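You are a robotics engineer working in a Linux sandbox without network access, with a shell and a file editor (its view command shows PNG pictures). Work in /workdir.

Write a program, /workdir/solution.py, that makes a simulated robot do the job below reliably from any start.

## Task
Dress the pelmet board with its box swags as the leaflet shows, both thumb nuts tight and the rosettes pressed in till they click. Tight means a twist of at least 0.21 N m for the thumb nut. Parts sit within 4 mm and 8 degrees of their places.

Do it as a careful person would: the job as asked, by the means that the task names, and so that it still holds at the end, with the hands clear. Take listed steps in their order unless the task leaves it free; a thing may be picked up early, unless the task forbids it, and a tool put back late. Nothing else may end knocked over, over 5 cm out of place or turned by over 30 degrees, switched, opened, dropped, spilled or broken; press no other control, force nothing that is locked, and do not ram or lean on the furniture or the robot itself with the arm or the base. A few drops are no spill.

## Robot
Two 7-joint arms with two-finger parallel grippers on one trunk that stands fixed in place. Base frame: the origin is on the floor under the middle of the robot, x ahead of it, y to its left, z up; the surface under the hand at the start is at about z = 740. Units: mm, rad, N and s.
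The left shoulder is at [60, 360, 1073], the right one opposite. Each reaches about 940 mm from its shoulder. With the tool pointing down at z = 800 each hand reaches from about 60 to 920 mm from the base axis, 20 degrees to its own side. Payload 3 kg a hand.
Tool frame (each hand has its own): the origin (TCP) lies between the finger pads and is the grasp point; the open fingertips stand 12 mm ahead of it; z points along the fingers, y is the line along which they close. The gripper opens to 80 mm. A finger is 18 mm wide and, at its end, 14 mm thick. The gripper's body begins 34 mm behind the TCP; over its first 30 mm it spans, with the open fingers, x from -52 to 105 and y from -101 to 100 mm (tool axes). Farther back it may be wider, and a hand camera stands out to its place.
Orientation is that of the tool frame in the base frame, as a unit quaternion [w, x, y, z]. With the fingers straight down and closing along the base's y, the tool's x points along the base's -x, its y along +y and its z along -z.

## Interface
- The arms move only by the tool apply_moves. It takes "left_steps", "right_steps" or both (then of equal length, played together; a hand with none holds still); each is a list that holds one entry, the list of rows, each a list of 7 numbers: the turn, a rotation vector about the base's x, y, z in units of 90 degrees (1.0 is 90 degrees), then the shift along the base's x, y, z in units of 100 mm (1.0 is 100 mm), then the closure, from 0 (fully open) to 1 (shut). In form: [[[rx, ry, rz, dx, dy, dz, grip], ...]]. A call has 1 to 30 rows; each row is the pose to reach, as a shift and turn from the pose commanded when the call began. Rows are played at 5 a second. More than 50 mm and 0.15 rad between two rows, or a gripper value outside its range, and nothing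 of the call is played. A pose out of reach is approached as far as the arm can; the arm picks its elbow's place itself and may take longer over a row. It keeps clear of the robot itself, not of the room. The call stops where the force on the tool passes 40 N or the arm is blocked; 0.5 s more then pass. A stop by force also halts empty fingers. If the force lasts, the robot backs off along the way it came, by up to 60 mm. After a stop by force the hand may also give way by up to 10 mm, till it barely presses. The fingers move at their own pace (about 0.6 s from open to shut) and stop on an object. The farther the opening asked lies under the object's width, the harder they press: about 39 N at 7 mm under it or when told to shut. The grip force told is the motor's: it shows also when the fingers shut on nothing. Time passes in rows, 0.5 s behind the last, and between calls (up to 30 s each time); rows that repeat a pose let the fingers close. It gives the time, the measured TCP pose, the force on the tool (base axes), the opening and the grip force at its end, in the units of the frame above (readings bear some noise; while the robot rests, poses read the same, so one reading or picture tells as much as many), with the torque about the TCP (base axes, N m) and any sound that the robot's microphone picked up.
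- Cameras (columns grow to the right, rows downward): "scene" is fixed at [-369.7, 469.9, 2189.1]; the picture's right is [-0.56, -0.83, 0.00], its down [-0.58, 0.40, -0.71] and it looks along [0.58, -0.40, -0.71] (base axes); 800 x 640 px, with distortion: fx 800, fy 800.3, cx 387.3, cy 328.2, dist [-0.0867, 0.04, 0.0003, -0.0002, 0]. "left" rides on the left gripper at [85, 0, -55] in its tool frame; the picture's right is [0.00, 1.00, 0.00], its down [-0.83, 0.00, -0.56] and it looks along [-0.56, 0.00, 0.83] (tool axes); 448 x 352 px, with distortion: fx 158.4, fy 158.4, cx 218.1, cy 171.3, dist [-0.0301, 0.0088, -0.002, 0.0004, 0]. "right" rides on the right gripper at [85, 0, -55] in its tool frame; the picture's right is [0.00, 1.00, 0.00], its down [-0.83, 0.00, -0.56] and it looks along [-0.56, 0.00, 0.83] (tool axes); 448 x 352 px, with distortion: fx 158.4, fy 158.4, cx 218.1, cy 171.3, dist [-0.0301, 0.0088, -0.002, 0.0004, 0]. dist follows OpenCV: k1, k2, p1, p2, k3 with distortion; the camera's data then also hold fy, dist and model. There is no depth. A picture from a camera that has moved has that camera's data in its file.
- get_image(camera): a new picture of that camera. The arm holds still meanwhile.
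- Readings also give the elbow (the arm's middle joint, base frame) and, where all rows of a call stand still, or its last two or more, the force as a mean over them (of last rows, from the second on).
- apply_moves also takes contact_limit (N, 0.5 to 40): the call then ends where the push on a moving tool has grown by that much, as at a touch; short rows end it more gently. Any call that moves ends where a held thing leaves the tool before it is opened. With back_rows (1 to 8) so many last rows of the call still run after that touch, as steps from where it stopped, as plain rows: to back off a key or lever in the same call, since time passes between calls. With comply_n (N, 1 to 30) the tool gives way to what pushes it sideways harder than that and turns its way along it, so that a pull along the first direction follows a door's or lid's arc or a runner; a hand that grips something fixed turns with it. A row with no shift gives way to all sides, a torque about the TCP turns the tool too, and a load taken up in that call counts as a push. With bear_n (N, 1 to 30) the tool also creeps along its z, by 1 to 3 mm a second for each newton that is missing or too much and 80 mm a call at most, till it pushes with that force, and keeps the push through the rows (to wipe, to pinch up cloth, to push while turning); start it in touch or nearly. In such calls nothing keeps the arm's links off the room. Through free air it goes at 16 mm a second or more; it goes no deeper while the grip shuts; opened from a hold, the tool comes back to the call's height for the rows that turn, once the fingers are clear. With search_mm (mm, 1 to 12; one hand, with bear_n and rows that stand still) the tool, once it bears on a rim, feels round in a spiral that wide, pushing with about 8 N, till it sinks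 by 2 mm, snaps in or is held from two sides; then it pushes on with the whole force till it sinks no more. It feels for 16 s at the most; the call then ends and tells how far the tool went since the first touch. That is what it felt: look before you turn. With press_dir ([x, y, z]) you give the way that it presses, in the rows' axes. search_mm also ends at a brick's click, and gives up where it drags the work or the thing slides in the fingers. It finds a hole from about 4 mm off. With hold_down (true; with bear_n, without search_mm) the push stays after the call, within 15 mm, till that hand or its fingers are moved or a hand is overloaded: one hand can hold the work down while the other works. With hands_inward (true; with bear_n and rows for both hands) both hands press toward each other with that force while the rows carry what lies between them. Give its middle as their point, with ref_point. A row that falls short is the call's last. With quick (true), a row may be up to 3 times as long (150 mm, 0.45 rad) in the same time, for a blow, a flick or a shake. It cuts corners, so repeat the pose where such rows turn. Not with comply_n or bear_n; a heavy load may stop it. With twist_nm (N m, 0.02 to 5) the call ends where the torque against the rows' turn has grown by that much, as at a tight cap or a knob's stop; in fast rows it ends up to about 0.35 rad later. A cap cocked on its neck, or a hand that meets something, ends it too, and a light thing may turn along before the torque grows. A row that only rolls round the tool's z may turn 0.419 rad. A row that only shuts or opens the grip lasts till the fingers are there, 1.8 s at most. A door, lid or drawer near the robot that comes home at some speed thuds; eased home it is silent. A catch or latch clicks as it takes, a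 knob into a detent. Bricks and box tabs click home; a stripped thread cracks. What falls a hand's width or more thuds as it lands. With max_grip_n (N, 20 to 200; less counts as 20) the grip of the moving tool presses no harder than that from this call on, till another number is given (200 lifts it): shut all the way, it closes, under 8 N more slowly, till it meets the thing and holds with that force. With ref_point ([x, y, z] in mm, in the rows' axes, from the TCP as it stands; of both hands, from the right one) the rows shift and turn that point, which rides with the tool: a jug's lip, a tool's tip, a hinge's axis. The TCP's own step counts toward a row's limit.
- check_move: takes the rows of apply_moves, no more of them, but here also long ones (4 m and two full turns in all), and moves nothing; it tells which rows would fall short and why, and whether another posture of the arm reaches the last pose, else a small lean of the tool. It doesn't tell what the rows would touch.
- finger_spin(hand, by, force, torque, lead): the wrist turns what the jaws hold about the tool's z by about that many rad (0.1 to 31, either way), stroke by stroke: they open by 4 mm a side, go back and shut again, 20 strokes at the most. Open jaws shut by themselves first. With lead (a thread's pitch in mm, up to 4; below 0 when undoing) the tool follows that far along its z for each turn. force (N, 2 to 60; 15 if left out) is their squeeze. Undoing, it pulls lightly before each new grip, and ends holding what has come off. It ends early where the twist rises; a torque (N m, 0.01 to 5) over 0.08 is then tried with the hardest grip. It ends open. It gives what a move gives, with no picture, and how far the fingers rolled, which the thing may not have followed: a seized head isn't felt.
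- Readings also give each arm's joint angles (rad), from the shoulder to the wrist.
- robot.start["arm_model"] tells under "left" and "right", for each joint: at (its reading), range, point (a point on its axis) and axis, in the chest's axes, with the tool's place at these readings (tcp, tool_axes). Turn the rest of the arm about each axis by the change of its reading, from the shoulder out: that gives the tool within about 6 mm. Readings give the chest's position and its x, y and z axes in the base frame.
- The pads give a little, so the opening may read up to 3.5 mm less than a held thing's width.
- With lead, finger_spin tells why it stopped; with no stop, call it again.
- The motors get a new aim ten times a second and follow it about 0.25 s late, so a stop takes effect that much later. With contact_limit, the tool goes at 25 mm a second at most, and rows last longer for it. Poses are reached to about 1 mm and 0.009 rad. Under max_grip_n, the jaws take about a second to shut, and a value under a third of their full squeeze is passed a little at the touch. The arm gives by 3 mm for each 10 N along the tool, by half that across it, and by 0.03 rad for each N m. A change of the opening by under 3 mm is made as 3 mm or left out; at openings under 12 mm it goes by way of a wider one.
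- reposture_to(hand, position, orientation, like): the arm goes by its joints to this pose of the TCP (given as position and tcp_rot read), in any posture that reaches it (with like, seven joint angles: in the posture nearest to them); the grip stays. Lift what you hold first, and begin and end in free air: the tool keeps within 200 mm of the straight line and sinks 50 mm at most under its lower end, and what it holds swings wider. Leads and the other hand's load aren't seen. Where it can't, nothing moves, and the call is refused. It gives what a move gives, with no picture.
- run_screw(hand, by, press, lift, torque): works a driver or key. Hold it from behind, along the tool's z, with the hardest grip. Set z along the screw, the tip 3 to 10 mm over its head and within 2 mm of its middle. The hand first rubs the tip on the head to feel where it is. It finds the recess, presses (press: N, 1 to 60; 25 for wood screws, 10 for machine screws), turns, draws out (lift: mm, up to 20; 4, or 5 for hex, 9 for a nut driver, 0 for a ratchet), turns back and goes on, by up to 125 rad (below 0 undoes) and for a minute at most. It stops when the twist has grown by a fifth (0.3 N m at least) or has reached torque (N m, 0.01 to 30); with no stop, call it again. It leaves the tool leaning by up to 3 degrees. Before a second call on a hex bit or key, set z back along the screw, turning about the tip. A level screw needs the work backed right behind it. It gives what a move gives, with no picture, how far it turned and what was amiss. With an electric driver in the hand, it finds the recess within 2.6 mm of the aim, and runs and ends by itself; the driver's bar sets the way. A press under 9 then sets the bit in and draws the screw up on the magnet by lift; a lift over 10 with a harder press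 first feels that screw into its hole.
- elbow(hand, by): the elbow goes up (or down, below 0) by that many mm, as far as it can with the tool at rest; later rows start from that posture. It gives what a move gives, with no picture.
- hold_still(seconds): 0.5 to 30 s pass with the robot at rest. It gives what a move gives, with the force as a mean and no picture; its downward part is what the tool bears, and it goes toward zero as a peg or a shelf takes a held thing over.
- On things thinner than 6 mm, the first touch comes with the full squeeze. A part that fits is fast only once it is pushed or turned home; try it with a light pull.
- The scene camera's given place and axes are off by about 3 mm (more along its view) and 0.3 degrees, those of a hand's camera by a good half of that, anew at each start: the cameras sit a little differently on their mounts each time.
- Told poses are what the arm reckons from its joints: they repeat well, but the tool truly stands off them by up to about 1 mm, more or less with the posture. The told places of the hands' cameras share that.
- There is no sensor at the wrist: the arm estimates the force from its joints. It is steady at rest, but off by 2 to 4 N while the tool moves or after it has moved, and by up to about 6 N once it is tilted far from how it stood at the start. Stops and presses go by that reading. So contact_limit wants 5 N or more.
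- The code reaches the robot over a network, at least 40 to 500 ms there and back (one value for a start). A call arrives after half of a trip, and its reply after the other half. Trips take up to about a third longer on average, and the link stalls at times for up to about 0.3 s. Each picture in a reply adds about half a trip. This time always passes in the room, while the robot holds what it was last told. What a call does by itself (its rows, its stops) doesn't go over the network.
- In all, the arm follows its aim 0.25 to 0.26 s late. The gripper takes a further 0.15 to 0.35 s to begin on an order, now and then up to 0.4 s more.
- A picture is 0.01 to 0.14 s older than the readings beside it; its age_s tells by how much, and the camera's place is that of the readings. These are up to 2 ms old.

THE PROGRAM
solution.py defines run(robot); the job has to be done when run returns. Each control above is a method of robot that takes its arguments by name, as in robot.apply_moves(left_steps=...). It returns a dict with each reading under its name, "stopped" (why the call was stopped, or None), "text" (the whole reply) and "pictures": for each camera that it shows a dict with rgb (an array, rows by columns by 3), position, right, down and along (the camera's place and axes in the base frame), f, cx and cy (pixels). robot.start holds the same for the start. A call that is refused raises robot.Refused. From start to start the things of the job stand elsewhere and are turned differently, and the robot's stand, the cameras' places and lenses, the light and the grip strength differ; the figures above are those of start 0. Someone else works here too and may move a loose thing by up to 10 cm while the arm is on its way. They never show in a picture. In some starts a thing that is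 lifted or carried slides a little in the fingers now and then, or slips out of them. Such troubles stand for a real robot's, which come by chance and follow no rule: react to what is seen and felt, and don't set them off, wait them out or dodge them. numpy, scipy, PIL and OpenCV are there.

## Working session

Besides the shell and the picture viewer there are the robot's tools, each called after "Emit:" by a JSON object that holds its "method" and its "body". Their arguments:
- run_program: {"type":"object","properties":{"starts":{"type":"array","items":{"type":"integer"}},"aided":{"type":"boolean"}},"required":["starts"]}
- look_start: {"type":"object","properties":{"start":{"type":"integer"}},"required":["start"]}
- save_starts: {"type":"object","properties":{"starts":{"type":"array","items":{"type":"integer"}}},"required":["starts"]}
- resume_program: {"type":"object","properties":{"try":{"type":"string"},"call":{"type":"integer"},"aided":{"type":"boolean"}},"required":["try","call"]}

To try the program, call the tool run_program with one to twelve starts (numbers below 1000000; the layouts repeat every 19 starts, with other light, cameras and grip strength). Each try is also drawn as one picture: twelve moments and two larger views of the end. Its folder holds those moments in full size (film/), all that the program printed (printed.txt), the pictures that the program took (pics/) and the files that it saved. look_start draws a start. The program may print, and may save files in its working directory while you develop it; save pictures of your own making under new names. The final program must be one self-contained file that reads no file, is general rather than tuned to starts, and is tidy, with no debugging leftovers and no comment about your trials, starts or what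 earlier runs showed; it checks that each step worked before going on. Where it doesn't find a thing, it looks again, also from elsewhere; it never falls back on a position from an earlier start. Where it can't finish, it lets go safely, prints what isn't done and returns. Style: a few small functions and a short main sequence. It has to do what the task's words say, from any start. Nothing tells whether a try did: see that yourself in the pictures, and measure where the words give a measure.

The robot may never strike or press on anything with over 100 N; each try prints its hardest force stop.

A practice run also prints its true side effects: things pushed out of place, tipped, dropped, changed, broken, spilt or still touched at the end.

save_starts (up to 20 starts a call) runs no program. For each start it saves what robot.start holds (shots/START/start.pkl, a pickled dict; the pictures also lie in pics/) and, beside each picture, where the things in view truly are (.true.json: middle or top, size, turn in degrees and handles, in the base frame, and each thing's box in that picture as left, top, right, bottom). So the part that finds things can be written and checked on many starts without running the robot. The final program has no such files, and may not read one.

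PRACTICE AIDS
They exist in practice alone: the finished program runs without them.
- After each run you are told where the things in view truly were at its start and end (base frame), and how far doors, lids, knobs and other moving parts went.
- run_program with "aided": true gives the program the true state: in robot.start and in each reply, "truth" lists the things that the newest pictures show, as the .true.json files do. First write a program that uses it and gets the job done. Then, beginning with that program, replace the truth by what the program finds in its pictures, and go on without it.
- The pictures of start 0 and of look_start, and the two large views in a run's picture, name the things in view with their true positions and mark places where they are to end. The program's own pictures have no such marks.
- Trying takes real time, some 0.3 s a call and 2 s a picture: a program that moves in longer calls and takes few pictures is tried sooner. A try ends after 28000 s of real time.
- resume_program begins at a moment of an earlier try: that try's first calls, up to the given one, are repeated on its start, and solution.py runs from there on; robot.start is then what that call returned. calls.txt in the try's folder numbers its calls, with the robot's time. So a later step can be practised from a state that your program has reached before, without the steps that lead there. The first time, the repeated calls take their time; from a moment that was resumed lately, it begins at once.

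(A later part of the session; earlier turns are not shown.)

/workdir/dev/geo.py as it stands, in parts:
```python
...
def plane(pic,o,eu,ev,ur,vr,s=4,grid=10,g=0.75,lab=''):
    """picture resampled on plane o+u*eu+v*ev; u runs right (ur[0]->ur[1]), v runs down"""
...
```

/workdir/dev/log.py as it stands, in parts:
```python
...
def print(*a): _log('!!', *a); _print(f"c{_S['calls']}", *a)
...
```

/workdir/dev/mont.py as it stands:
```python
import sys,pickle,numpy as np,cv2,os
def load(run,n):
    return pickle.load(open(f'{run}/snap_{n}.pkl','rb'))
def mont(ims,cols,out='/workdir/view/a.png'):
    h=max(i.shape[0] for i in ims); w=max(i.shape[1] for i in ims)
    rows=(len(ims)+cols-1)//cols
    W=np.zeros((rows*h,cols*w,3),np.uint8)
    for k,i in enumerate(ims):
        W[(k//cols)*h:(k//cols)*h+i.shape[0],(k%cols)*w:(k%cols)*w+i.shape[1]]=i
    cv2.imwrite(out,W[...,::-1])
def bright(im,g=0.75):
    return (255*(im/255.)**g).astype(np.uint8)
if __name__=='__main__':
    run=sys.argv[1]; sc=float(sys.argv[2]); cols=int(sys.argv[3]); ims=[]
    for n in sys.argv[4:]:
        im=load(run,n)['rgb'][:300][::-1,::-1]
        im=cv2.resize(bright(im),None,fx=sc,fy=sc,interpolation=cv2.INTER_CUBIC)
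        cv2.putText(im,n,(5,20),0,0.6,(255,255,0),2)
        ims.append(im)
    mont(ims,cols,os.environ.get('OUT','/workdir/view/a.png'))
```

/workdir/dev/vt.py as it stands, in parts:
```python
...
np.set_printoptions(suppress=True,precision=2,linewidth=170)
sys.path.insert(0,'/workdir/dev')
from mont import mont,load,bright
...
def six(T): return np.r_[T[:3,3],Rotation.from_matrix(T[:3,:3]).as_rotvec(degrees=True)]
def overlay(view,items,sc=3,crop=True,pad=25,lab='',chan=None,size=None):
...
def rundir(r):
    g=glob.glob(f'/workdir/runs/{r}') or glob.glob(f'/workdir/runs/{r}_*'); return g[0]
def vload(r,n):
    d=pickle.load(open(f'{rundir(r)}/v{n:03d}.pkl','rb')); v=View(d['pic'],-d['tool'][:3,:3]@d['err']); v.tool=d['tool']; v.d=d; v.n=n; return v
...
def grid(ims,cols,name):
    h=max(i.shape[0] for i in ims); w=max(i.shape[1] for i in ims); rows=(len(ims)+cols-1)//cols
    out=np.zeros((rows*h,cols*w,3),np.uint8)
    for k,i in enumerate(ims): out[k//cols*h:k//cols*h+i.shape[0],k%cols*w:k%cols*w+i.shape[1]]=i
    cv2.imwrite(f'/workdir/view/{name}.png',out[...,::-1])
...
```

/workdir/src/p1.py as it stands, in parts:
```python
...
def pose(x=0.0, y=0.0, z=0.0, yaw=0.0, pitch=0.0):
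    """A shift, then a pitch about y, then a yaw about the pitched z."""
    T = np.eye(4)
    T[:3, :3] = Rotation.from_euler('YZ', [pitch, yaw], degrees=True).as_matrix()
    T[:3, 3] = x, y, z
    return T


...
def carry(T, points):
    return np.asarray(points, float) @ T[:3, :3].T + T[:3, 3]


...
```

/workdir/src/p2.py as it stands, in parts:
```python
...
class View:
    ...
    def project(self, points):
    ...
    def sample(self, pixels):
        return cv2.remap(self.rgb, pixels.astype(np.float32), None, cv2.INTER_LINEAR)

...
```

Emit:
{"method": "run_program", "body": {"starts": [200,201,202,203,204,205,206,207,208,209,210,211]}}

```text
start 200: the program ran to its end; ended at 912 s after 346 calls; force stops 0; side effects: none; picture: runs/043_start200/film.png
truly, at the start (base frame, mm): sample swag middle [587.0, 235.0, 815.0], turned -90.0 degrees; sample swag middle [587.0, -535.0, 815.0], turned -90.0 degrees; pleated tail middle [733.0, 160.0, 832.0], turned -90.0 degrees; pleated tail middle [733.0, -460.0, 832.0], turned -90.0 degrees; fabric bell middle [732.0, 260.0, 858.0], turned -90.0 degrees; cover strip middle [641.0, -142.0, 756.0], turned -89.0 degrees; thumb nut middle [546.0, -117.0, 747.0], turned -81.0 degrees; gold rosette middle [761.0, -554.0, 814.0], turned -90.0 degrees; thumb nut middle [577.0, -243.0, 747.0], turned -85.0 degrees; gold rosette middle [761.0, -626.0, 814.0], turned -90.0 degrees
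truly, at the end (base frame, mm): sample swag middle [726.0, -35.0, 870.0], turned -90.0 degrees; sample swag middle [726.0, -264.0, 870.0], turned -90.0 degrees; pleated tail middle [723.0, 53.0, 852.0], turned -90.0 degrees; pleated tail middle [724.0, -352.0, 852.0], turned -90.0 degrees; fabric bell middle [722.0, -149.0, 877.0], turned -90.0 degrees; cover strip middle [752.0, -150.0, 943.0], turned -90.0 degrees; thumb nut middle [764.0, -40.0, 956.0], turned -89.0 degrees; gold rosette middle [715.0, 53.0, 943.0], turned -90.0 degrees; thumb nut middle [764.0, -260.0, 956.0], turned -90.0 degrees; gold rosette middle [716.0, -352.0, 943.0], turned -90.0 degrees

start 201: the program ran to its end; ended at 978 s after 372 calls; force stops 0; side effects: none; picture: runs/043_start201/film.png
truly, at the start (base frame, mm): sample swag middle [587.0, 235.0, 815.0], turned -90.0 degrees; sample swag middle [587.0, -535.0, 815.0], turned -90.0 degrees; pleated tail middle [733.0, 160.0, 832.0], turned -90.0 degrees; pleated tail middle [733.0, -460.0, 832.0], turned -90.0 degrees; fabric bell middle [732.0, 260.0, 858.0], turned -90.0 degrees; cover strip middle [654.0, -150.0, 756.0], turned -96.0 degrees; thumb nut middle [549.0, -105.0, 747.0], turned -70.0 degrees; gold rosette middle [760.0, -554.0, 814.0], turned -90.0 degrees; thumb nut middle [546.0, -242.0, 747.0], turned -93.0 degrees; gold rosette middle [760.0, -626.0, 814.0], turned -90.0 degrees
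truly, at the end (base frame, mm): sample swag middle [727.0, -36.0, 870.0], turned -90.0 degrees; sample swag middle [727.0, -265.0, 870.0], turned -90.0 degrees; pleated tail middle [723.0, 51.0, 852.0], turned -90.0 degrees; pleated tail middle [723.0, -352.0, 852.0], turned -91.0 degrees; fabric bell middle [722.0, -150.0, 877.0], turned -90.0 degrees; cover strip middle [752.0, -151.0, 943.0], turned -90.0 degrees; thumb nut middle [764.0, -260.0, 956.0], turned -65.0 degrees; gold rosette middle [715.0, -354.0, 943.0], turned -89.0 degrees; thumb nut middle [764.0, -40.0, 956.0], turned -104.0 degrees; gold rosette middle [715.0, 51.0, 943.0], turned -90.0 degrees

start 202: the program ran to its end; ended at 980 s after 329 calls; force stops 0; side effects: none; picture: runs/043_start202/film.png
truly, at the start (base frame, mm): sample swag middle [587.0, 235.0, 815.0], turned -90.0 degrees; sample swag middle [587.0, -535.0, 815.0], turned -90.0 degrees; pleated tail middle [733.0, 160.0, 832.0], turned -90.0 degrees; pleated tail middle [733.0, -460.0, 832.0], turned -90.0 degrees; fabric bell middle [732.0, 260.0, 858.0], turned -90.0 degrees; cover strip middle [677.0, -140.0, 756.0], turned -94.0 degrees; thumb nut middle [555.0, -13.0, 747.0], turned -107.0 degrees; gold rosette middle [761.0, -554.0, 814.0], turned -90.0 degrees; thumb nut middle [550.0, -263.0, 747.0], turned -116.0 degrees; gold rosette middle [761.0, -626.0, 814.0], turned -90.0 degrees
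truly, at the end (base frame, mm): sample swag middle [727.0, -36.0, 870.0], turned -90.0 degrees; sample swag middle [727.0, -265.0, 870.0], turned -90.0 degrees; pleated tail middle [723.0, 52.0, 852.0], turned -90.0 degrees; pleated tail middle [724.0, -353.0, 852.0], turned -90.0 degrees; fabric bell middle [722.0, -149.0, 878.0], turned -90.0 degrees; cover strip middle [752.0, -150.0, 943.0], turned -90.0 degrees; thumb nut middle [764.0, -260.0, 956.0], turned -121.0 degrees; gold rosette middle [716.0, -352.0, 943.0], turned -90.0 degrees; thumb nut middle [764.0, -40.0, 956.0], turned -121.0 degrees; gold rosette middle [715.0, 52.0, 943.0], turned -90.0 degrees

start 203: the program ran to its end; ended at 886 s after 344 calls; force stops 0; side effects: none; picture: runs/043_start203/film.png
truly, at the start (base frame, mm): sample swag middle [587.0, 235.0, 815.0], turned -90.0 degrees; sample swag middle [587.0, -535.0, 815.0], turned -90.0 degrees; pleated tail middle [733.0, 160.0, 832.0], turned -90.0 degrees; pleated tail middle [733.0, -460.0, 832.0], turned -90.0 degrees; fabric bell middle [732.0, 260.0, 858.0], turned -90.0 degrees; cover strip middle [650.0, -132.0, 756.0], turned -90.0 degrees; thumb nut middle [562.0, -8.0, 747.0], turned -110.0 degrees; gold rosette middle [760.0, -554.0, 814.0], turned -90.0 degrees; thumb nut middle [558.0, -251.0, 747.0], turned -93.0 degrees; gold rosette middle [760.0, -626.0, 814.0], turned -90.0 degrees
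truly, at the end (base frame, mm): sample swag middle [727.0, -36.0, 870.0], turned -90.0 degrees; sample swag middle [727.0, -265.0, 870.0], turned -90.0 degrees; pleated tail middle [724.0, 52.0, 851.0], turned -90.0 degrees; pleated tail middle [723.0, -352.0, 852.0], turned -90.0 degrees; fabric bell middle [722.0, -151.0, 877.0], turned -90.0 degrees; cover strip middle [752.0, -151.0, 943.0], turned -90.0 degrees; thumb nut middle [764.0, -40.0, 956.0], turned -120.0 degrees; gold rosette middle [716.0, 51.0, 943.0], turned -90.0 degrees; thumb nut middle [764.0, -260.0, 956.0], turned -106.0 degrees; gold rosette middle [715.0, -353.0, 943.0], turned -90.0 degrees
c31 the thumb nut is not where it was; 3 more tries

start 204: the program ran to its end; ended at 235 s after 141 calls; force stops 0; side effects: pm swag l on the floor; picture: runs/043_start204/film.png
truly, at the start (base frame, mm): sample swag middle [587.0, 235.0, 815.0], turned -90.0 degrees; sample swag middle [587.0, -535.0, 815.0], turned -90.0 degrees; pleated tail middle [733.0, 160.0, 832.0], turned -90.0 degrees; pleated tail middle [733.0, -460.0, 832.0], turned -90.0 degrees; fabric bell middle [732.0, 260.0, 858.0], turned -90.0 degrees; cover strip middle [656.0, -137.0, 756.0], turned -92.0 degrees; thumb nut middle [550.0, -16.0, 747.0], turned -109.0 degrees; gold rosette middle [760.0, -554.0, 814.0], turned -90.0 degrees; thumb nut middle [559.0, -253.0, 747.0], turned -112.0 degrees; gold rosette middle [760.0, -626.0, 814.0], turned -90.0 degrees
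truly, at the end (base frame, mm): sample swag middle [374.0, 122.0, 25.0], turned -114.0 degrees; sample swag middle [727.0, -37.0, 870.0], turned -90.0 degrees; pleated tail middle [733.0, 160.0, 832.0], turned -90.0 degrees; pleated tail middle [733.0, -460.0, 832.0], turned -90.0 degrees; fabric bell middle [732.0, 260.0, 858.0], turned -90.0 degrees; cover strip middle [593.0, -137.0, 755.0], turned -90.0 degrees; thumb nut middle [550.0, -16.0, 747.0], turned -109.0 degrees; gold rosette middle [760.0, -554.0, 814.0], turned -90.0 degrees; thumb nut middle [541.0, -264.0, 747.0], turned -112.0 degrees; gold rosette middle [760.0, -626.0, 814.0], turned -90.0 degrees
c54 stopped in row 5 (left hand): the held thing left the tool; 3 more tries
c98 no swag is to be seen; 3 more tries
c112 no swag is to be seen; 2 more tries
c126 no swag is to be seen; 1 more tries
c140 no swag is to be seen; 0 more tries
c140 Gave up: no swag is to be seen. Not done: the right swag, the bell, the left tail, the right tail, the cover strip, the right thumb nut, tightening it, the left thumb nut, tightening it, the left rosette, pressing it in, the right rosette, pressing it in

start 205: the program ran to its end; ended at 393 s after 170 calls; force stops 0; side effects: none; picture: runs/043_start205/film.png
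truly, at the start (base frame, mm): sample swag middle [581.0, -249.0, 815.0], turned -135.0 degrees; sample swag middle [37.0, -793.0, 815.0], turned -135.0 degrees; pleated tail middle [632.0, -405.0, 832.0], turned -135.0 degrees; pleated tail middle [193.0, -844.0, 832.0], turned -135.0 degrees; fabric bell middle [701.0, -334.0, 858.0], turned -135.0 degrees; cover strip middle [365.0, -569.0, 756.0], turned -137.0 degrees; thumb nut middle [324.0, -480.0, 747.0], turned -151.0 degrees; gold rosette middle [146.0, -930.0, 814.0], turned -135.0 degrees; thumb nut middle [244.0, -556.0, 747.0], turned -119.0 degrees
truly, at the end (base frame, mm): sample swag middle [488.0, -540.0, 870.0], turned -135.0 degrees; sample swag middle [326.0, -701.0, 870.0], turned -135.0 degrees; pleated tail middle [632.0, -405.0, 832.0], turned -135.0 degrees; pleated tail middle [193.0, -844.0, 832.0], turned -135.0 degrees; fabric bell middle [662.0, -296.0, 796.0], turned -135.0 degrees; cover strip middle [322.0, -526.0, 756.0], turned -135.0 degrees; thumb nut middle [372.0, -396.0, 747.0], turned -156.0 degrees; gold rosette middle [146.0, -930.0, 814.0], turned -135.0 degrees; thumb nut middle [193.0, -572.0, 747.0], turned -111.0 degrees; gold rosette middle [95.0, -980.0, 814.0], turned -135.0 degrees
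c34 the thumb nut is not where it was; 3 more tries
c131 stopped in row 3 (right hand): the held thing left the tool; 3 more tries
c145 no bell is to be seen; 2 more tries
c157 no bell is to be seen; 1 more tries
c169 no bell is to be seen; 0 more tries
c169 Gave up: no bell is to be seen. Not done: the bell, the left tail, the right tail, the cover strip, the right thumb nut, tightening it, the left thumb nut, tightening it, the left rosette, pressing it in, the right rosette, pressing it in

start 206: the program ran to its end; ended at 1077 s after 423 calls; force stops 0; side effects: none; picture: runs/043_start206/film.png
truly, at the start (base frame, mm): sample swag middle [587.0, 235.0, 815.0], turned -90.0 degrees; sample swag middle [587.0, -535.0, 815.0], turned -90.0 degrees; pleated tail middle [733.0, 160.0, 832.0], turned -90.0 degrees; pleated tail middle [733.0, -460.0, 832.0], turned -90.0 degrees; fabric bell middle [732.0, 260.0, 858.0], turned -90.0 degrees; cover strip middle [674.0, -169.0, 756.0], turned -86.0 degrees; thumb nut middle [547.0, -76.0, 747.0], turned -82.0 degrees; gold rosette middle [760.0, -554.0, 814.0], turned -90.0 degrees; thumb nut middle [563.0, -249.0, 747.0], turned -107.0 degrees; gold rosette middle [760.0, -626.0, 814.0], turned -90.0 degrees
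truly, at the end (base frame, mm): sample swag middle [727.0, -36.0, 870.0], turned -90.0 degrees; sample swag middle [727.0, -264.0, 870.0], turned -90.0 degrees; pleated tail middle [724.0, 52.0, 852.0], turned -90.0 degrees; pleated tail middle [723.0, -353.0, 852.0], turned -90.0 degrees; fabric bell middle [722.0, -150.0, 878.0], turned -90.0 degrees; cover strip middle [752.0, -151.0, 943.0], turned -90.0 degrees; thumb nut middle [764.0, -40.0, 956.0], turned -87.0 degrees; gold rosette middle [761.0, -557.0, 814.0], turned -87.0 degrees; thumb nut middle [764.0, -260.0, 956.0], turned -126.0 degrees; gold rosette middle [716.0, 51.0, 943.0], turned -90.0 degrees
c355 the rosette is no longer as it was gripped; 3 more tries
c377 the rosette is no longer as it was gripped; 2 more tries
c399 the rosette is no longer as it was gripped; 1 more tries
c421 the rosette is no longer as it was gripped; 0 more tries
c421 Gave up: the rosette is no longer as it was gripped. Not done: the right rosette, pressing it in

start 207: the program ran to its end; ended at 986 s after 362 calls; force stops 0; side effects: none; picture: runs/043_start207/film.png
truly, at the start (base frame, mm): sample swag middle [587.0, 235.0, 815.0], turned -90.0 degrees; sample swag middle [587.0, -535.0, 815.0], turned -90.0 degrees; pleated tail middle [733.0, 160.0, 832.0], turned -90.0 degrees; pleated tail middle [733.0, -460.0, 832.0], turned -90.0 degrees; fabric bell middle [732.0, 260.0, 858.0], turned -90.0 degrees; cover strip middle [646.0, -141.0, 756.0], turned -86.0 degrees; thumb nut middle [543.0, -99.0, 747.0], turned -86.0 degrees; gold rosette middle [760.0, -554.0, 814.0], turned -90.0 degrees; thumb nut middle [548.0, -214.0, 747.0], turned -82.0 degrees; gold rosette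 middle [760.0, -626.0, 814.0], turned -90.0 degrees
truly, at the end (base frame, mm): sample swag middle [727.0, -36.0, 870.0], turned -90.0 degrees; sample swag middle [727.0, -265.0, 870.0], turned -90.0 degrees; pleated tail middle [724.0, 52.0, 852.0], turned -90.0 degrees; pleated tail middle [724.0, -353.0, 852.0], turned -90.0 degrees; fabric bell middle [722.0, -150.0, 877.0], turned -90.0 degrees; cover strip middle [752.0, -150.0, 943.0], turned -90.0 degrees; thumb nut middle [764.0, -40.0, 956.0], turned -95.0 degrees; gold rosette middle [715.0, -352.0, 943.0], turned -90.0 degrees; thumb nut middle [764.0, -260.0, 956.0], turned -89.0 degrees; gold rosette middle [716.0, 52.0, 943.0], turned -90.0 degrees

start 208: the program ran to its end; ended at 912 s after 374 calls; force stops 0; side effects: none; picture: runs/043_start208/film.png
truly, at the start (base frame, mm): sample swag middle [587.0, 235.0, 815.0], turned -90.0 degrees; sample swag middle [587.0, -535.0, 815.0], turned -90.0 degrees; pleated tail middle [733.0, 160.0, 832.0], turned -90.0 degrees; pleated tail middle [733.0, -460.0, 832.0], turned -90.0 degrees; fabric bell middle [732.0, 260.0, 858.0], turned -90.0 degrees; cover strip middle [656.0, -150.0, 756.0], turned -88.0 degrees; thumb nut middle [566.0, -109.0, 747.0], turned -114.0 degrees; gold rosette middle [760.0, -554.0, 814.0], turned -90.0 degrees; thumb nut middle [546.0, -185.0, 747.0], turned -79.0 degrees; gold rosette middle [760.0, -626.0, 814.0], turned -90.0 degrees
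truly, at the end (base frame, mm): sample swag middle [727.0, -36.0, 870.0], turned -90.0 degrees; sample swag middle [727.0, -264.0, 870.0], turned -90.0 degrees; pleated tail middle [724.0, 52.0, 852.0], turned -90.0 degrees; pleated tail middle [724.0, -353.0, 852.0], turned -90.0 degrees; fabric bell middle [722.0, -151.0, 878.0], turned -90.0 degrees; cover strip middle [752.0, -150.0, 943.0], turned -90.0 degrees; thumb nut middle [764.0, -40.0, 956.0], turned -125.0 degrees; gold rosette middle [715.0, -352.0, 943.0], turned -90.0 degrees; thumb nut middle [764.0, -260.0, 956.0], turned -76.0 degrees; gold rosette middle [716.0, 52.0, 943.0], turned -91.0 degrees

start 209: the program ran to its end; ended at 277 s after 174 calls; force stops 0; side effects: none; picture: runs/043_start209/film.png
truly, at the start (base frame, mm): sample swag middle [587.0, 235.0, 815.0], turned -90.0 degrees; sample swag middle [587.0, -535.0, 815.0], turned -90.0 degrees; pleated tail middle [733.0, 160.0, 832.0], turned -90.0 degrees; pleated tail middle [733.0, -460.0, 832.0], turned -90.0 degrees; fabric bell middle [732.0, 260.0, 858.0], turned -90.0 degrees; cover strip middle [647.0, -173.0, 756.0], turned -90.0 degrees; thumb nut middle [576.0, -149.0, 747.0], turned -62.0 degrees; gold rosette middle [760.0, -554.0, 814.0], turned -90.0 degrees; thumb nut middle [548.0, -91.0, 747.0], turned -84.0 degrees; gold rosette middle [760.0, -626.0, 814.0], turned -90.0 degrees
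truly, at the end (base frame, mm): sample swag middle [727.0, -36.0, 870.0], turned -90.0 degrees; sample swag middle [727.0, -265.0, 870.0], turned -90.0 degrees; pleated tail middle [672.0, -76.0, 825.0], turned 70.0 degrees; pleated tail middle [733.0, -460.0, 832.0], turned -90.0 degrees; fabric bell middle [723.0, -151.0, 877.0], turned -90.0 degrees; cover strip middle [598.0, -172.0, 756.0], turned -90.0 degrees; thumb nut middle [541.0, -300.0, 747.0], turned -69.0 degrees; gold rosette middle [760.0, -554.0, 814.0], turned -90.0 degrees; thumb nut middle [541.0, -50.0, 747.0], turned -84.0 degrees; gold rosette middle [760.0, -626.0, 814.0], turned -90.0 degrees
c153 stopped in row 2 (left hand): the held thing left the tool; 3 more tries
c161 no tail is to be seen; 2 more tries
c167 no tail is to be seen; 1 more tries
c173 no tail is to be seen; 0 more tries
c173 Gave up: no tail is to be seen. Not done: the left tail, the right tail, the cover strip, the right thumb nut, tightening it, the left thumb nut, tightening it, the left rosette, pressing it in, the right rosette, pressing it in

start 210: the program ran to its end; ended at 886 s after 358 calls; force stops 0; side effects: none; picture: runs/043_start210/film.png
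truly, at the start (base frame, mm): sample swag middle [587.0, 235.0, 815.0], turned -90.0 degrees; sample swag middle [587.0, -535.0, 815.0], turned -90.0 degrees; pleated tail middle [733.0, 160.0, 832.0], turned -90.0 degrees; pleated tail middle [733.0, -460.0, 832.0], turned -90.0 degrees; fabric bell middle [732.0, 260.0, 858.0], turned -90.0 degrees; cover strip middle [665.0, -131.0, 756.0], turned -95.0 degrees; thumb nut middle [560.0, -51.0, 747.0], turned -120.0 degrees; gold rosette middle [760.0, -554.0, 814.0], turned -90.0 degrees; thumb nut middle [583.0, -154.0, 747.0], turned -87.0 degrees; gold rosette middle [760.0, -626.0, 814.0], turned -90.0 degrees
truly, at the end (base frame, mm): sample swag middle [727.0, -36.0, 870.0], turned -90.0 degrees; sample swag middle [727.0, -265.0, 870.0], turned -90.0 degrees; pleated tail middle [723.0, 52.0, 852.0], turned -90.0 degrees; pleated tail middle [724.0, -353.0, 852.0], turned -90.0 degrees; fabric bell middle [721.0, -149.0, 878.0], turned -91.0 degrees; cover strip middle [752.0, -150.0, 943.0], turned -90.0 degrees; thumb nut middle [764.0, -40.0, 956.0], turned -123.0 degrees; gold rosette middle [716.0, 52.0, 943.0], turned -90.0 degrees; thumb nut middle [764.0, -260.0, 956.0], turned -90.0 degrees; gold rosette middle [715.0, -352.0, 943.0], turned -90.0 degrees

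start 211: the program ran to its end; ended at 1024 s after 349 calls; force stops 0; side effects: none; picture: runs/043_start211/film.png
truly, at the start (base frame, mm): sample swag middle [587.0, 235.0, 815.0], turned -90.0 degrees; sample swag middle [587.0, -535.0, 815.0], turned -90.0 degrees; pleated tail middle [733.0, 160.0, 832.0], turned -90.0 degrees; pleated tail middle [733.0, -460.0, 832.0], turned -90.0 degrees; fabric bell middle [732.0, 260.0, 858.0], turned -90.0 degrees; cover strip middle [650.0, -171.0, 756.0], turned -90.0 degrees; thumb nut middle [586.0, -142.0, 747.0], turned -96.0 degrees; gold rosette middle [760.0, -554.0, 814.0], turned -90.0 degrees; thumb nut middle [573.0, -209.0, 747.0], turned -102.0 degrees; gold rosette middle [760.0, -626.0, 814.0], turned -90.0 degrees
truly, at the end (base frame, mm): sample swag middle [727.0, -36.0, 870.0], turned -90.0 degrees; sample swag middle [726.0, -265.0, 870.0], turned -90.0 degrees; pleated tail middle [723.0, 51.0, 852.0], turned -90.0 degrees; pleated tail middle [723.0, -353.0, 852.0], turned -90.0 degrees; fabric bell middle [722.0, -151.0, 877.0], turned -90.0 degrees; cover strip middle [751.0, -150.0, 943.0], turned -90.0 degrees; thumb nut middle [764.0, -260.0, 956.0], turned -105.0 degrees; gold rosette middle [714.0, 52.0, 943.0], turned -90.0 degrees; thumb nut middle [764.0, -40.0, 956.0], turned -109.0 degrees; gold rosette middle [715.0, -352.0, 943.0], turned -90.0 degrees
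```

```bash
cd /workdir; for s in 204 205 209; do echo "--- $s"; grep -n -B4 -A3 "left the tool" runs/043_start$s/log.txt | cut -c1-220 | head -14; done; echo; grep -n -A22 "set_rosette \[-1" runs/043_start206/log.txt | cut -c1-200 | head -50
```

```text
--- 204
20-  c45 v13 search [-142.1  385.8   -0. ] [0.9 1.  1. ] | [-136.   244.2   -0.3] [0.8 0.  0.4] | [-136.2  270.8   -0.2] [0.5 0.3 0. ]
21-  c48 v14 home_in at [-141.61  385.49  -43.84   -0.     -0.     -0.03] moved [ 0.45 -0.36  0.67 -0.   -0.   -0.02] [0.9  0.95 1.  ]
22-  c49 t84 l open/apply_ [-148.45  409.71    4.8    -0.12    0.14  -90.26] F [-0.4, 0.1, 0.2] o 50.0   
23-  c51 t88 l open/apply_ [-146.75  409.52  -38.     -0.12    0.14  -89.86] F [-0.3, 0.2, -0.1] o 33.6   
24:  c54 t93 l move/apply_ [-153.97  255.9   -12.74    0.14   -0.37  -89.7 ] F [-0.4, 1.3, -0.2] o 0.0  row 5 (left hand): the held thing left the tool 
25:!! stopped in row 5 (left hand): the held thing left the tool; 3 more tries
26-  c55 t95 l open/apply_ [-153.87  256.2   -12.84    0.01   -0.5   -89.69] F [-0.3, 0.5, -0.1] o 79.6 thud  
27-  c58 v15 search [ 34.9 306.4  -1.2] [0.4 0.4 1. ] | [ 35.2 284.    1.1] [0.3 1.  0.2] | [-139.6  244.6   -0.1] [0.8 0.  0.4]
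28-  c60 v16 search [ 44.9 318.3   1.2] [0.4 0.4 1. ] | [ 45.9 295.9   0.4] [0.4 1.  0.2] | [-162.1  246.8   -0.9] [0.6 0.3 0. ]
--- 205
56-  c123 v29 search [  7.5 411.2  -0. ] [0.9 1.  1. ] | [  6.6 311.4  -0.3] [0.6 1.  1. ] | [-19.2 333.8  39.3] [0.1 0.4 0. ]
57-  c126 v30 home_in at [  7.9  411.53  -8.92   0.    -0.     0.14] moved [ 0.39  0.37 -0.36  0.   -0.    0.17] [0.98 1.   1.  ]
58-  c127 t257 r open/apply_ [ -5.05 411.34  42.17   0.07  -0.21  90.02] F [-0.2, -0.1, 0.8] o 64.7   
59-  c129 t262 r open/apply_ [ -5.4  411.38  -4.13  -0.24   0.21  90.02] F [-1.6, 1.5, 0.6] o 47.2   
60:  c131 t267 r move/apply_ [-73.64 410.89  21.37  -0.19   0.09  90.43] F [-1.1, 1.6, 0.8] o 35.7  row 3 (right hand): the held thing left the tool 
61:!! stopped in row 3 (right hand): the held thing left the tool; 3 more tries
62-  c132 t269 r open/apply_ [-73.57 410.96  21.27  -0.19   0.09  90.43] F [-1.8, 1.1, 1.0] o 79.6   
63-  c135 v31 search [  6.5 310.6  -0.1] [0.6 1.  1. ] | [-64.1 413.7  -8. ] [0.2 0.4 0. ] | [-141.   277.1    0.9] [0.4 0.  0. ]
64-  c137 v32 search [  10.5 -309.1    0. ] [0.6 1.  1. ] | [-118.5 -269.     0.1] [0.4 0.3 0. ] | [ -15.  -330.   -39.3] [0.2 0.  0.3]
--- 209
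62-  c143 v31 search [ 10.5 310.   -0.1] [0.7 1.  1. ] | [-118.5  257.8    0.5] [0.5 0.  0. ] | [-138.8  257.6    0.2] [0.4 0.  0. ]
63-  c146 v32 home_in at [ 10.39 310.31  -7.99  -0.    -0.    -0.04] moved [-0.09  0.26  0.34 -0.   -0.    0.1 ] [1. 1. 1.]
64-  c147 t238 l open/apply_ [ -3.38 309.55  41.63  -0.24  -0.24 -90.  ] F [-0.5, -0.9, 0.2] o 66.0   
65-  c149 t243 l open/apply_ [ -3.08 310.66  -3.27   0.14   0.14 -89.84] F [0.7, -1.4, 1.2] o 49.3   
66:  c153 t250 l move/apply_ [-55.18 202.95  43.4    0.14  -0.5  -89.84] F [-0.9, -0.2, 0.1] o 39.4  row 2 (left hand): the held thing left the tool 
67:!! stopped in row 2 (left hand): the held thing left the tool; 3 more tries
68-  c154 t252 l open/apply_ [-55.18 203.05  43.3    0.26  -0.37 -89.84] F [-1.0, -0.4, 0.0] o 79.6   
69-  c157 v33 search [-118.1  257.8    0.5] [0.5 0.  0. ] | [-138.5  257.6    0. ] [0.4 0.  0. ] | [-138.   286.1   -0.7] [0.4 0.  0. ]
70-  c159 v34 search [-168.9  249.9    0.1] [0.5 0.3 0. ] | [-12.4 247.7 -14.5] [0.1 0.  0.4] | [-162.5  270.6   30. ] [0.1 0.  0.4]

151:== set_rosette [-1] call 333
152-  c334 t903 r open/apply_ [  2.75 201.8   83.02  -0.    -5.5   -0.27] F [0.0, 0.4, -0.8] o 80.0   
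153-  c337 v65 search [  46.1 -404.1    0.2] [0.9 0.9 1. ] | [  67.9 -404.5    0.7] [0.4 0.2 0.4] | [  22.8 -407.6  -24.3] [0.5 0.  0.2]
154-  c340 v66 home_in at [  46.56 -403.92 -102.12    0.      0.     -0.09] moved [ 0.49  0.18  0.2   0.    0.   -0.3 ] [0.82 0.69 1.  ]
155-  c341 t915 r open/apply_ [  48.37 -404.64  -42.2     0.23   -0.      0.3 ] F [0.7, -1.1, 2.0] o 29.6   
156-  c343 t920 r sink/apply_ [  47.97 -403.93  -91.9     0.      0.11   -0.04] F [-0.8, -1.2, 1.3] o 29.6  row 10 (right hand): touch 
157-  c344 t922 r open/apply_ [  47.97 -404.03  -91.9    -0.11   -0.     -0.04] F [-0.5, -1.2, 1.0] o 8.2   
158-  c348 v67 measure at  moved [-0.44  0.13  0.09 -0.05 -0.27  0.33] [0.   0.1  0.45]
159-  c348 v67 measure at  moved [ 0.06 -0.13 -0.26  0.04  0.77 -0.14] [0.31 0.36 1.  ]
160-  c348 v67 measure at  moved [-0.41 -0.02  0.12  0.01 -0.31 -0.1 ] [0.   0.09 0.27]
161-  c348 v67 measure at  moved [ 0.16  0.   -0.23  0.02  0.73 -0.07] [0.57 0.53 0.59]
162-  c348 v67 measure at  moved [-0.24  0.05  0.03 -0.01  0.1   0.07] [0.   0.18 0.59]
163-  c348 v67 measure at  moved [-0.31 -0.08 -0.55  0.03  3.48 -0.13] [0.26 0.11 0.91]
164-  c348 v67 measure at  moved [ 0.07  0.1   0.06 -0.04 -0.24  0.29] [0.   0.03 0.32]
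165-  c348 v67 measure at  moved [ 1.83  0.14 -0.01 -0.03  0.49  0.03] [0.34 0.07 0.41]
166-  c348 v67 measure at  moved [-0.32 -0.01  0.09  0.01 -1.05 -0.06] [0.   0.12 0.  ]
167-  c348 v67 measure at  moved [ 1.03  0.19 -0.04 -0.08  0.5   0.51] [0.42 0.29 0.  ]
168-  c348 v67 measure at  moved [-0.21  0.03  0.04 -0.    0.35 -0.02] [0.07 0.23 0.05]
169-  c348 v67 measure at  moved [-0.75 -0.04 -0.38  0.01  2.69 -0.12] [0.11 0.39 0.32]
170-  c348 v67 measure at  moved [ 0.34 -0.03  0.16  0.01 -0.78 -0.09] [0.   0.04 0.27]
171-  c348 v67 measure at  moved [-0.3   0.03 -0.25  0.   -0.75  0.12] [0.64 0.58 0.09]
172-  c348 v67 measure at  moved [ 0.63  0.01  0.09  0.   -0.01  0.01] [0.09 0.03 0.55]
173-  c348 v67 measure at  moved [ 0.94  0.04 -0.09  0.    0.51  0.03] [0.31 0.   0.55]
```

```bash
cd /workdir
python3 - <<'E'
import sys; sys.path.insert(0,'dev')
from vt import *
ims=[]
for r,n in (('043_start209',33),('043_start209',34),('043_start205',31),('042_start0',None),('042_start1',None),('042_start5',None)):
    if n is None:
        n=len(glob.glob(rundir(r)+'/v*.pkl'))-6
    v=vload(r,n); ims.append(overlay(v,[],crop=False,sc=1.5,lab=f'{r} v{n}'))
grid(ims,2,'a')
E
for s in 0 1 2 5 6 9; do grep DROP runs/042_start$s/log.txt | cut -c1-120; done
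```

```text
   DROP swag near [-42. 115.  37.] call 79
   DROP swag near [ -42. -114.   37.] call 95
   DROPPED sample swag [ -39.   69. -167.] yaw 7 tilt 74 [717.0, 797.0]
   DROPPED sample swag [ -52.  -89. -150.] yaw 16 tilt 73 [711.0, 836.0]
   DROP swag near [-147.  194.  -19.] call 78
   DROP swag near [-146. -194.  -19.] call 93
   DROPPED sample swag [-133.  214. -161.] yaw 5 tilt 92 [740.0, 788.0]
   DROP swag near [-42. 114.  37.] call 73
   DROP swag near [-147. -321.  -18.] call 88
   DROPPED sample swag [-186.  146. -150.] yaw -54 tilt 108 [712.0, 839.0]
   DROPPED sample swag [-154. -361. -103.] yaw 0 tilt 3 [752.0, 893.0]
   DROP swag near [-148.  257.  -20.] call 72
   DROP swag near [ -43. -115.   37.] call 88
   DROPPED sample swag [-154.  301. -117.] yaw -1 tilt 12 [719.0, 896.0]
   DROPPED sample swag [ -52. -109. -120.] yaw -3 tilt 24 [705.0, 905.0]
   DROP swag near [-147.  227.  -20.] call 72
   DROP swag near [-147. -289.  -19.] call 87
   DROPPED sample swag [-189.  206. -914.] yaw -12 tilt 79 [-23.0, 44.0]
   DROPPED sample swag [-153. -348. -105.] yaw -1 tilt 13 [730.0, 911.0]
   DROP swag near [-42. 114.  37.] call 79
   DROP swag near [ -63. -130.   26.] call 95
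   DROPPED sample swag [ -43.   79. -116.] yaw 4 tilt 26 [699.0, 918.0]
   DROPPED sample swag [ -59. -123. -116.] yaw 2 tilt 27 [715.0, 902.0]
```

View /workdir/view/a.png

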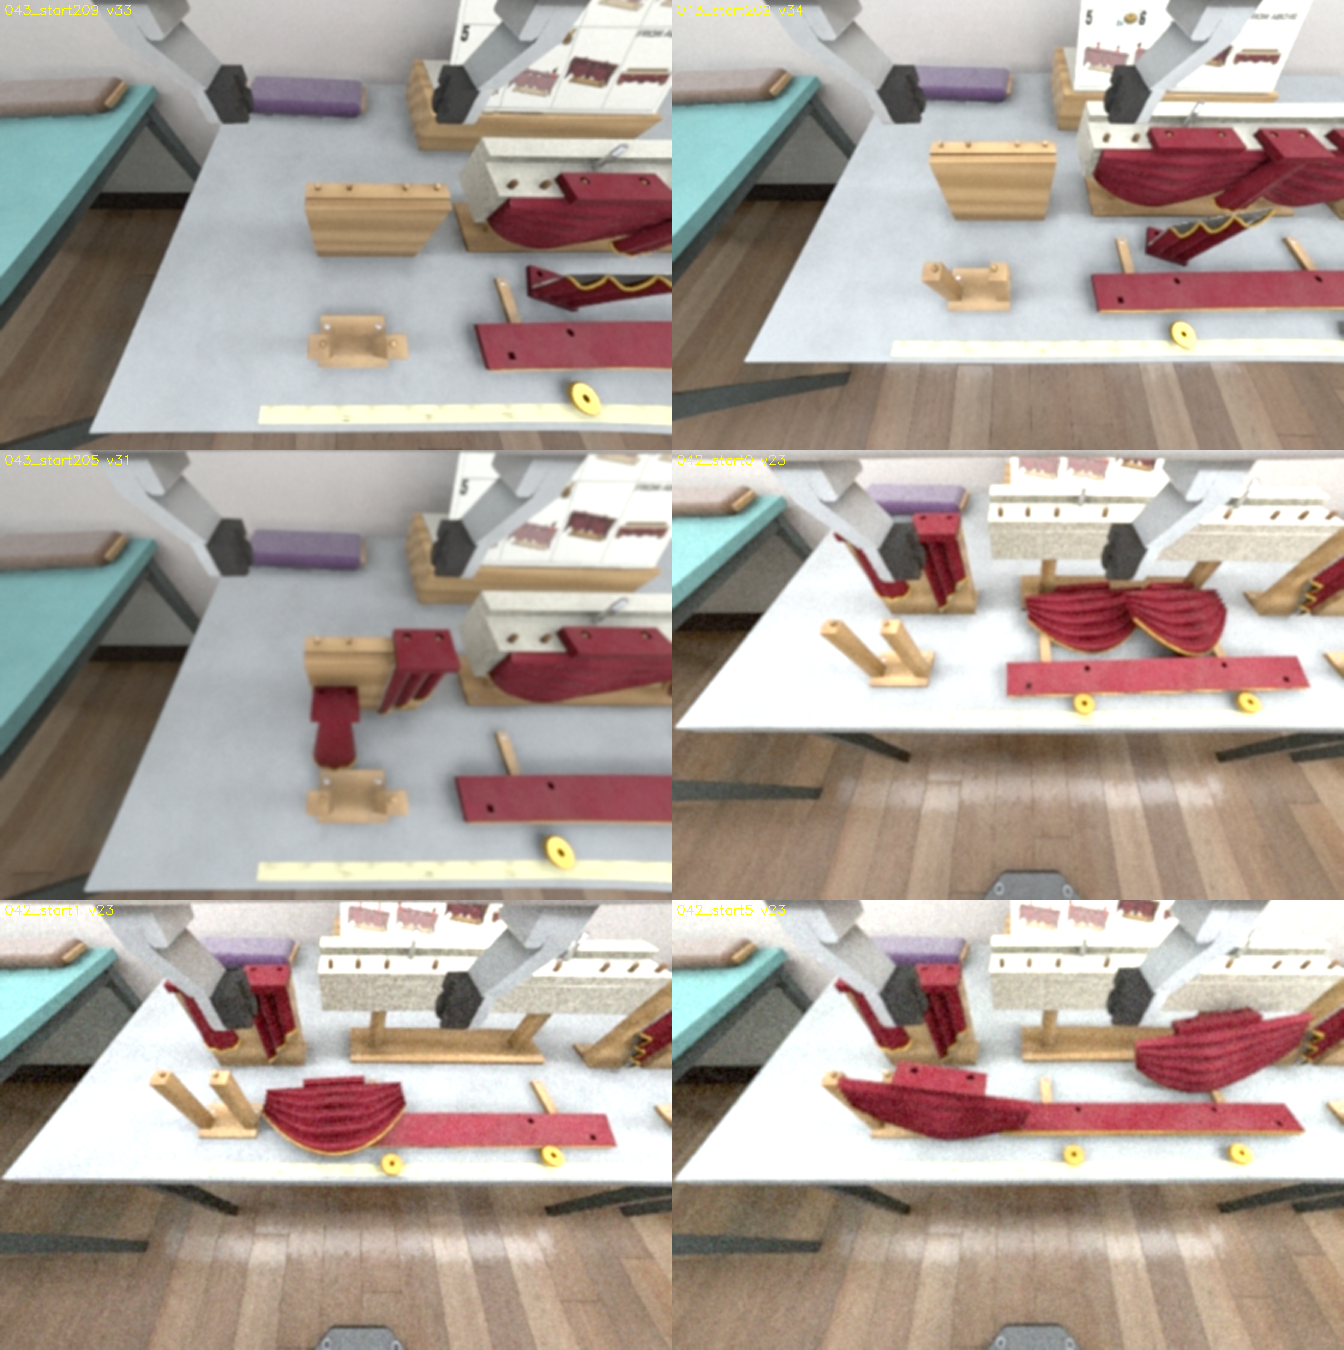

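```bash
cd /workdir; python3 - <<'E'
import sys; sys.path.insert(0,'dev')
from vt import *
ims=[]
for n in (6,7,11,24,19,20,14,17,22):
    v=vload('041_start9',n); ims.append(overlay(v,[],crop=False,sc=1.2,lab=f'v{n}'))
    print(n,v.d['hand'],six(inv(v.d['board'])@inv(v.to_camera))[:3], inv(v.to_camera)[:3,2])
grid(ims,3,'a')
E
```

```text
6 right [-190.84 -268.77  -20.71] [ 0.98 -0.01 -0.19]
7 right [-191.24 -269.69   29.2 ] [ 0.98 -0.   -0.19]
11 right [-350.79 -384.21   40.74] [ 0.98 -0.01 -0.19]
24 left [-349.37  385.36   78.45] [ 0.98 -0.01 -0.19]
19 left [-168.82  399.37   18.66] [ 0.98 -0.01 -0.19]
20 left [-159.32  480.11   -1.01] [ 0.98 -0.01 -0.19]
14 right [-141.39 -615.     37.61] [ 0.01  0.56 -0.83]
17 right [  18.04 -645.2    27.11] [ 0.    0.56 -0.83]
22 left [-20.65 624.41  65.02] [-0.01 -0.56 -0.83]
```

View /workdir/view/a.png

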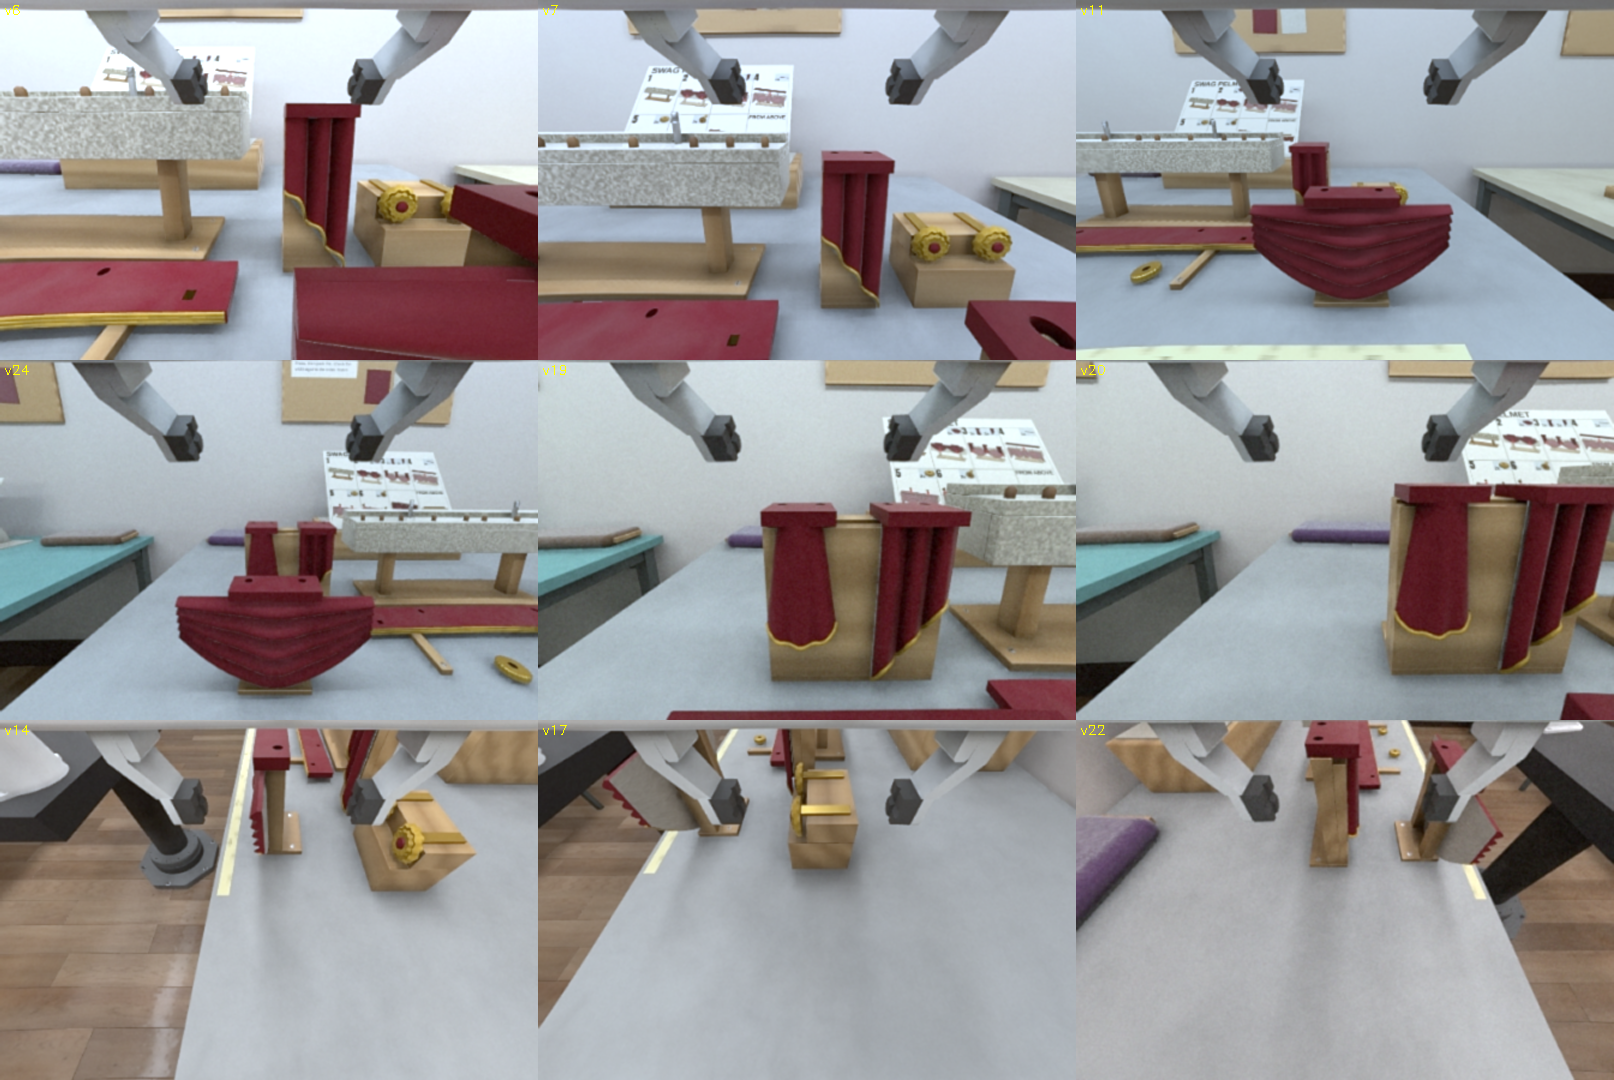

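```bash
cd /workdir; cat > dev/ortho.py <<'E'
import sys; sys.path.insert(0,'/workdir/dev')
from vt import *
def ortho(v,T,us,vs,plane,sc=3,lab='',step=10):
    # plane: function (u,v)->xyz in the frame T
    U,V=np.meshgrid(np.arange(us[0],us[1],np.sign(us[1]-us[0])/sc),np.arange(vs[0],vs[1],np.sign(vs[1]-vs[0])/sc))
    px=v.project(carry(T,plane(U,V))); im=(np.clip(v.sample(px)/1.7,0,1)**0.6*255).astype(np.uint8)
    for u in range(-300,300,step):
        if min(us)<=u<max(us):
            c=int(abs(u-us[0])*sc); im[::3,min(c,im.shape[1]-1)]=(0,255,255) if u%50==0 else (0,120,255)
            if u%50==0: cv2.putText(im,str(u),(c+2,24),0,.4,(255,255,0))
    for w in range(-300,300,step):
        if min(vs)<=w<max(vs):
            c=int(abs(w-vs[0])*sc); im[min(c,im.shape[0]-1),::3]=(0,255,255) if w%50==0 else (0,120,255)
            if w%50==0: cv2.putText(im,str(w),(2,c-2),0,.4,(255,255,0))
    cv2.putText(im,lab,(30,12),0,.45,(255,255,255)); return im
def front(x): return lambda U,V: np.stack([0*U+x,U,V],-1)
def side(y): return lambda U,V: np.stack([U,0*U+y,V],-1)
E
python3 - <<'E'
import sys; sys.path.insert(0,'dev')
from ortho import *
L=lambda n: vload('041_start9',n)
B=L(6).d['board']
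ims=[ortho(L(7),B@pose(10.5,-309.5,-8.3),(50,-50),(15,-185),front(-33),lab='tail R x-33'),
 ortho(L(19),B@pose(10.4,310.3,-8.3),(50,-50),(15,-185),front(-33),lab='tail L x-33'),
 ortho(L(19),B@pose(7.9,411.4,-8.3),(50,-50),(15,-185),front(-28),lab='bell x-28'),
 ortho(L(11),B@pose(-141.6,-385,-44.3),(125,-125),(15,-185),front(-26),lab='swag x-26')]
cv2.imwrite('view/a.png',np.hstack(ims)[...,::-1])
ims=[ortho(L(14),B@pose(-141.6,-385,-44.3),(-60,40),(15,-185),side(-52),lab='swag y-52'),
ortho(L(14),B@pose(-141.6,-385,-44.3),(-60,40),(15,-185),side(-111),lab='swag y-111'),
ortho(L(22),B@pose(7.9,411.4,-8.3),(-60,40),(15,-185),side(29),lab='bell y29'),
ortho(L(23),B@pose(7.9,411.4,-8.3),(-60,40),(15,-185),side(29),lab='bell y29'),
ortho(L(14),B@pose(10.5,-309.5,-8.3),(-60,40),(15,-185),side(-32),lab='tail y-32'),]
a=cv2.imread('view/a.png'); b=np.hstack(ims)[...,::-1]; b=np.pad(b,((0,0),(0,a.shape[1]-b.shape[1]),(0,0)))
cv2.imwrite('view/a.png',np.vstack([a,b]))
E
```

```text
(no output)
```

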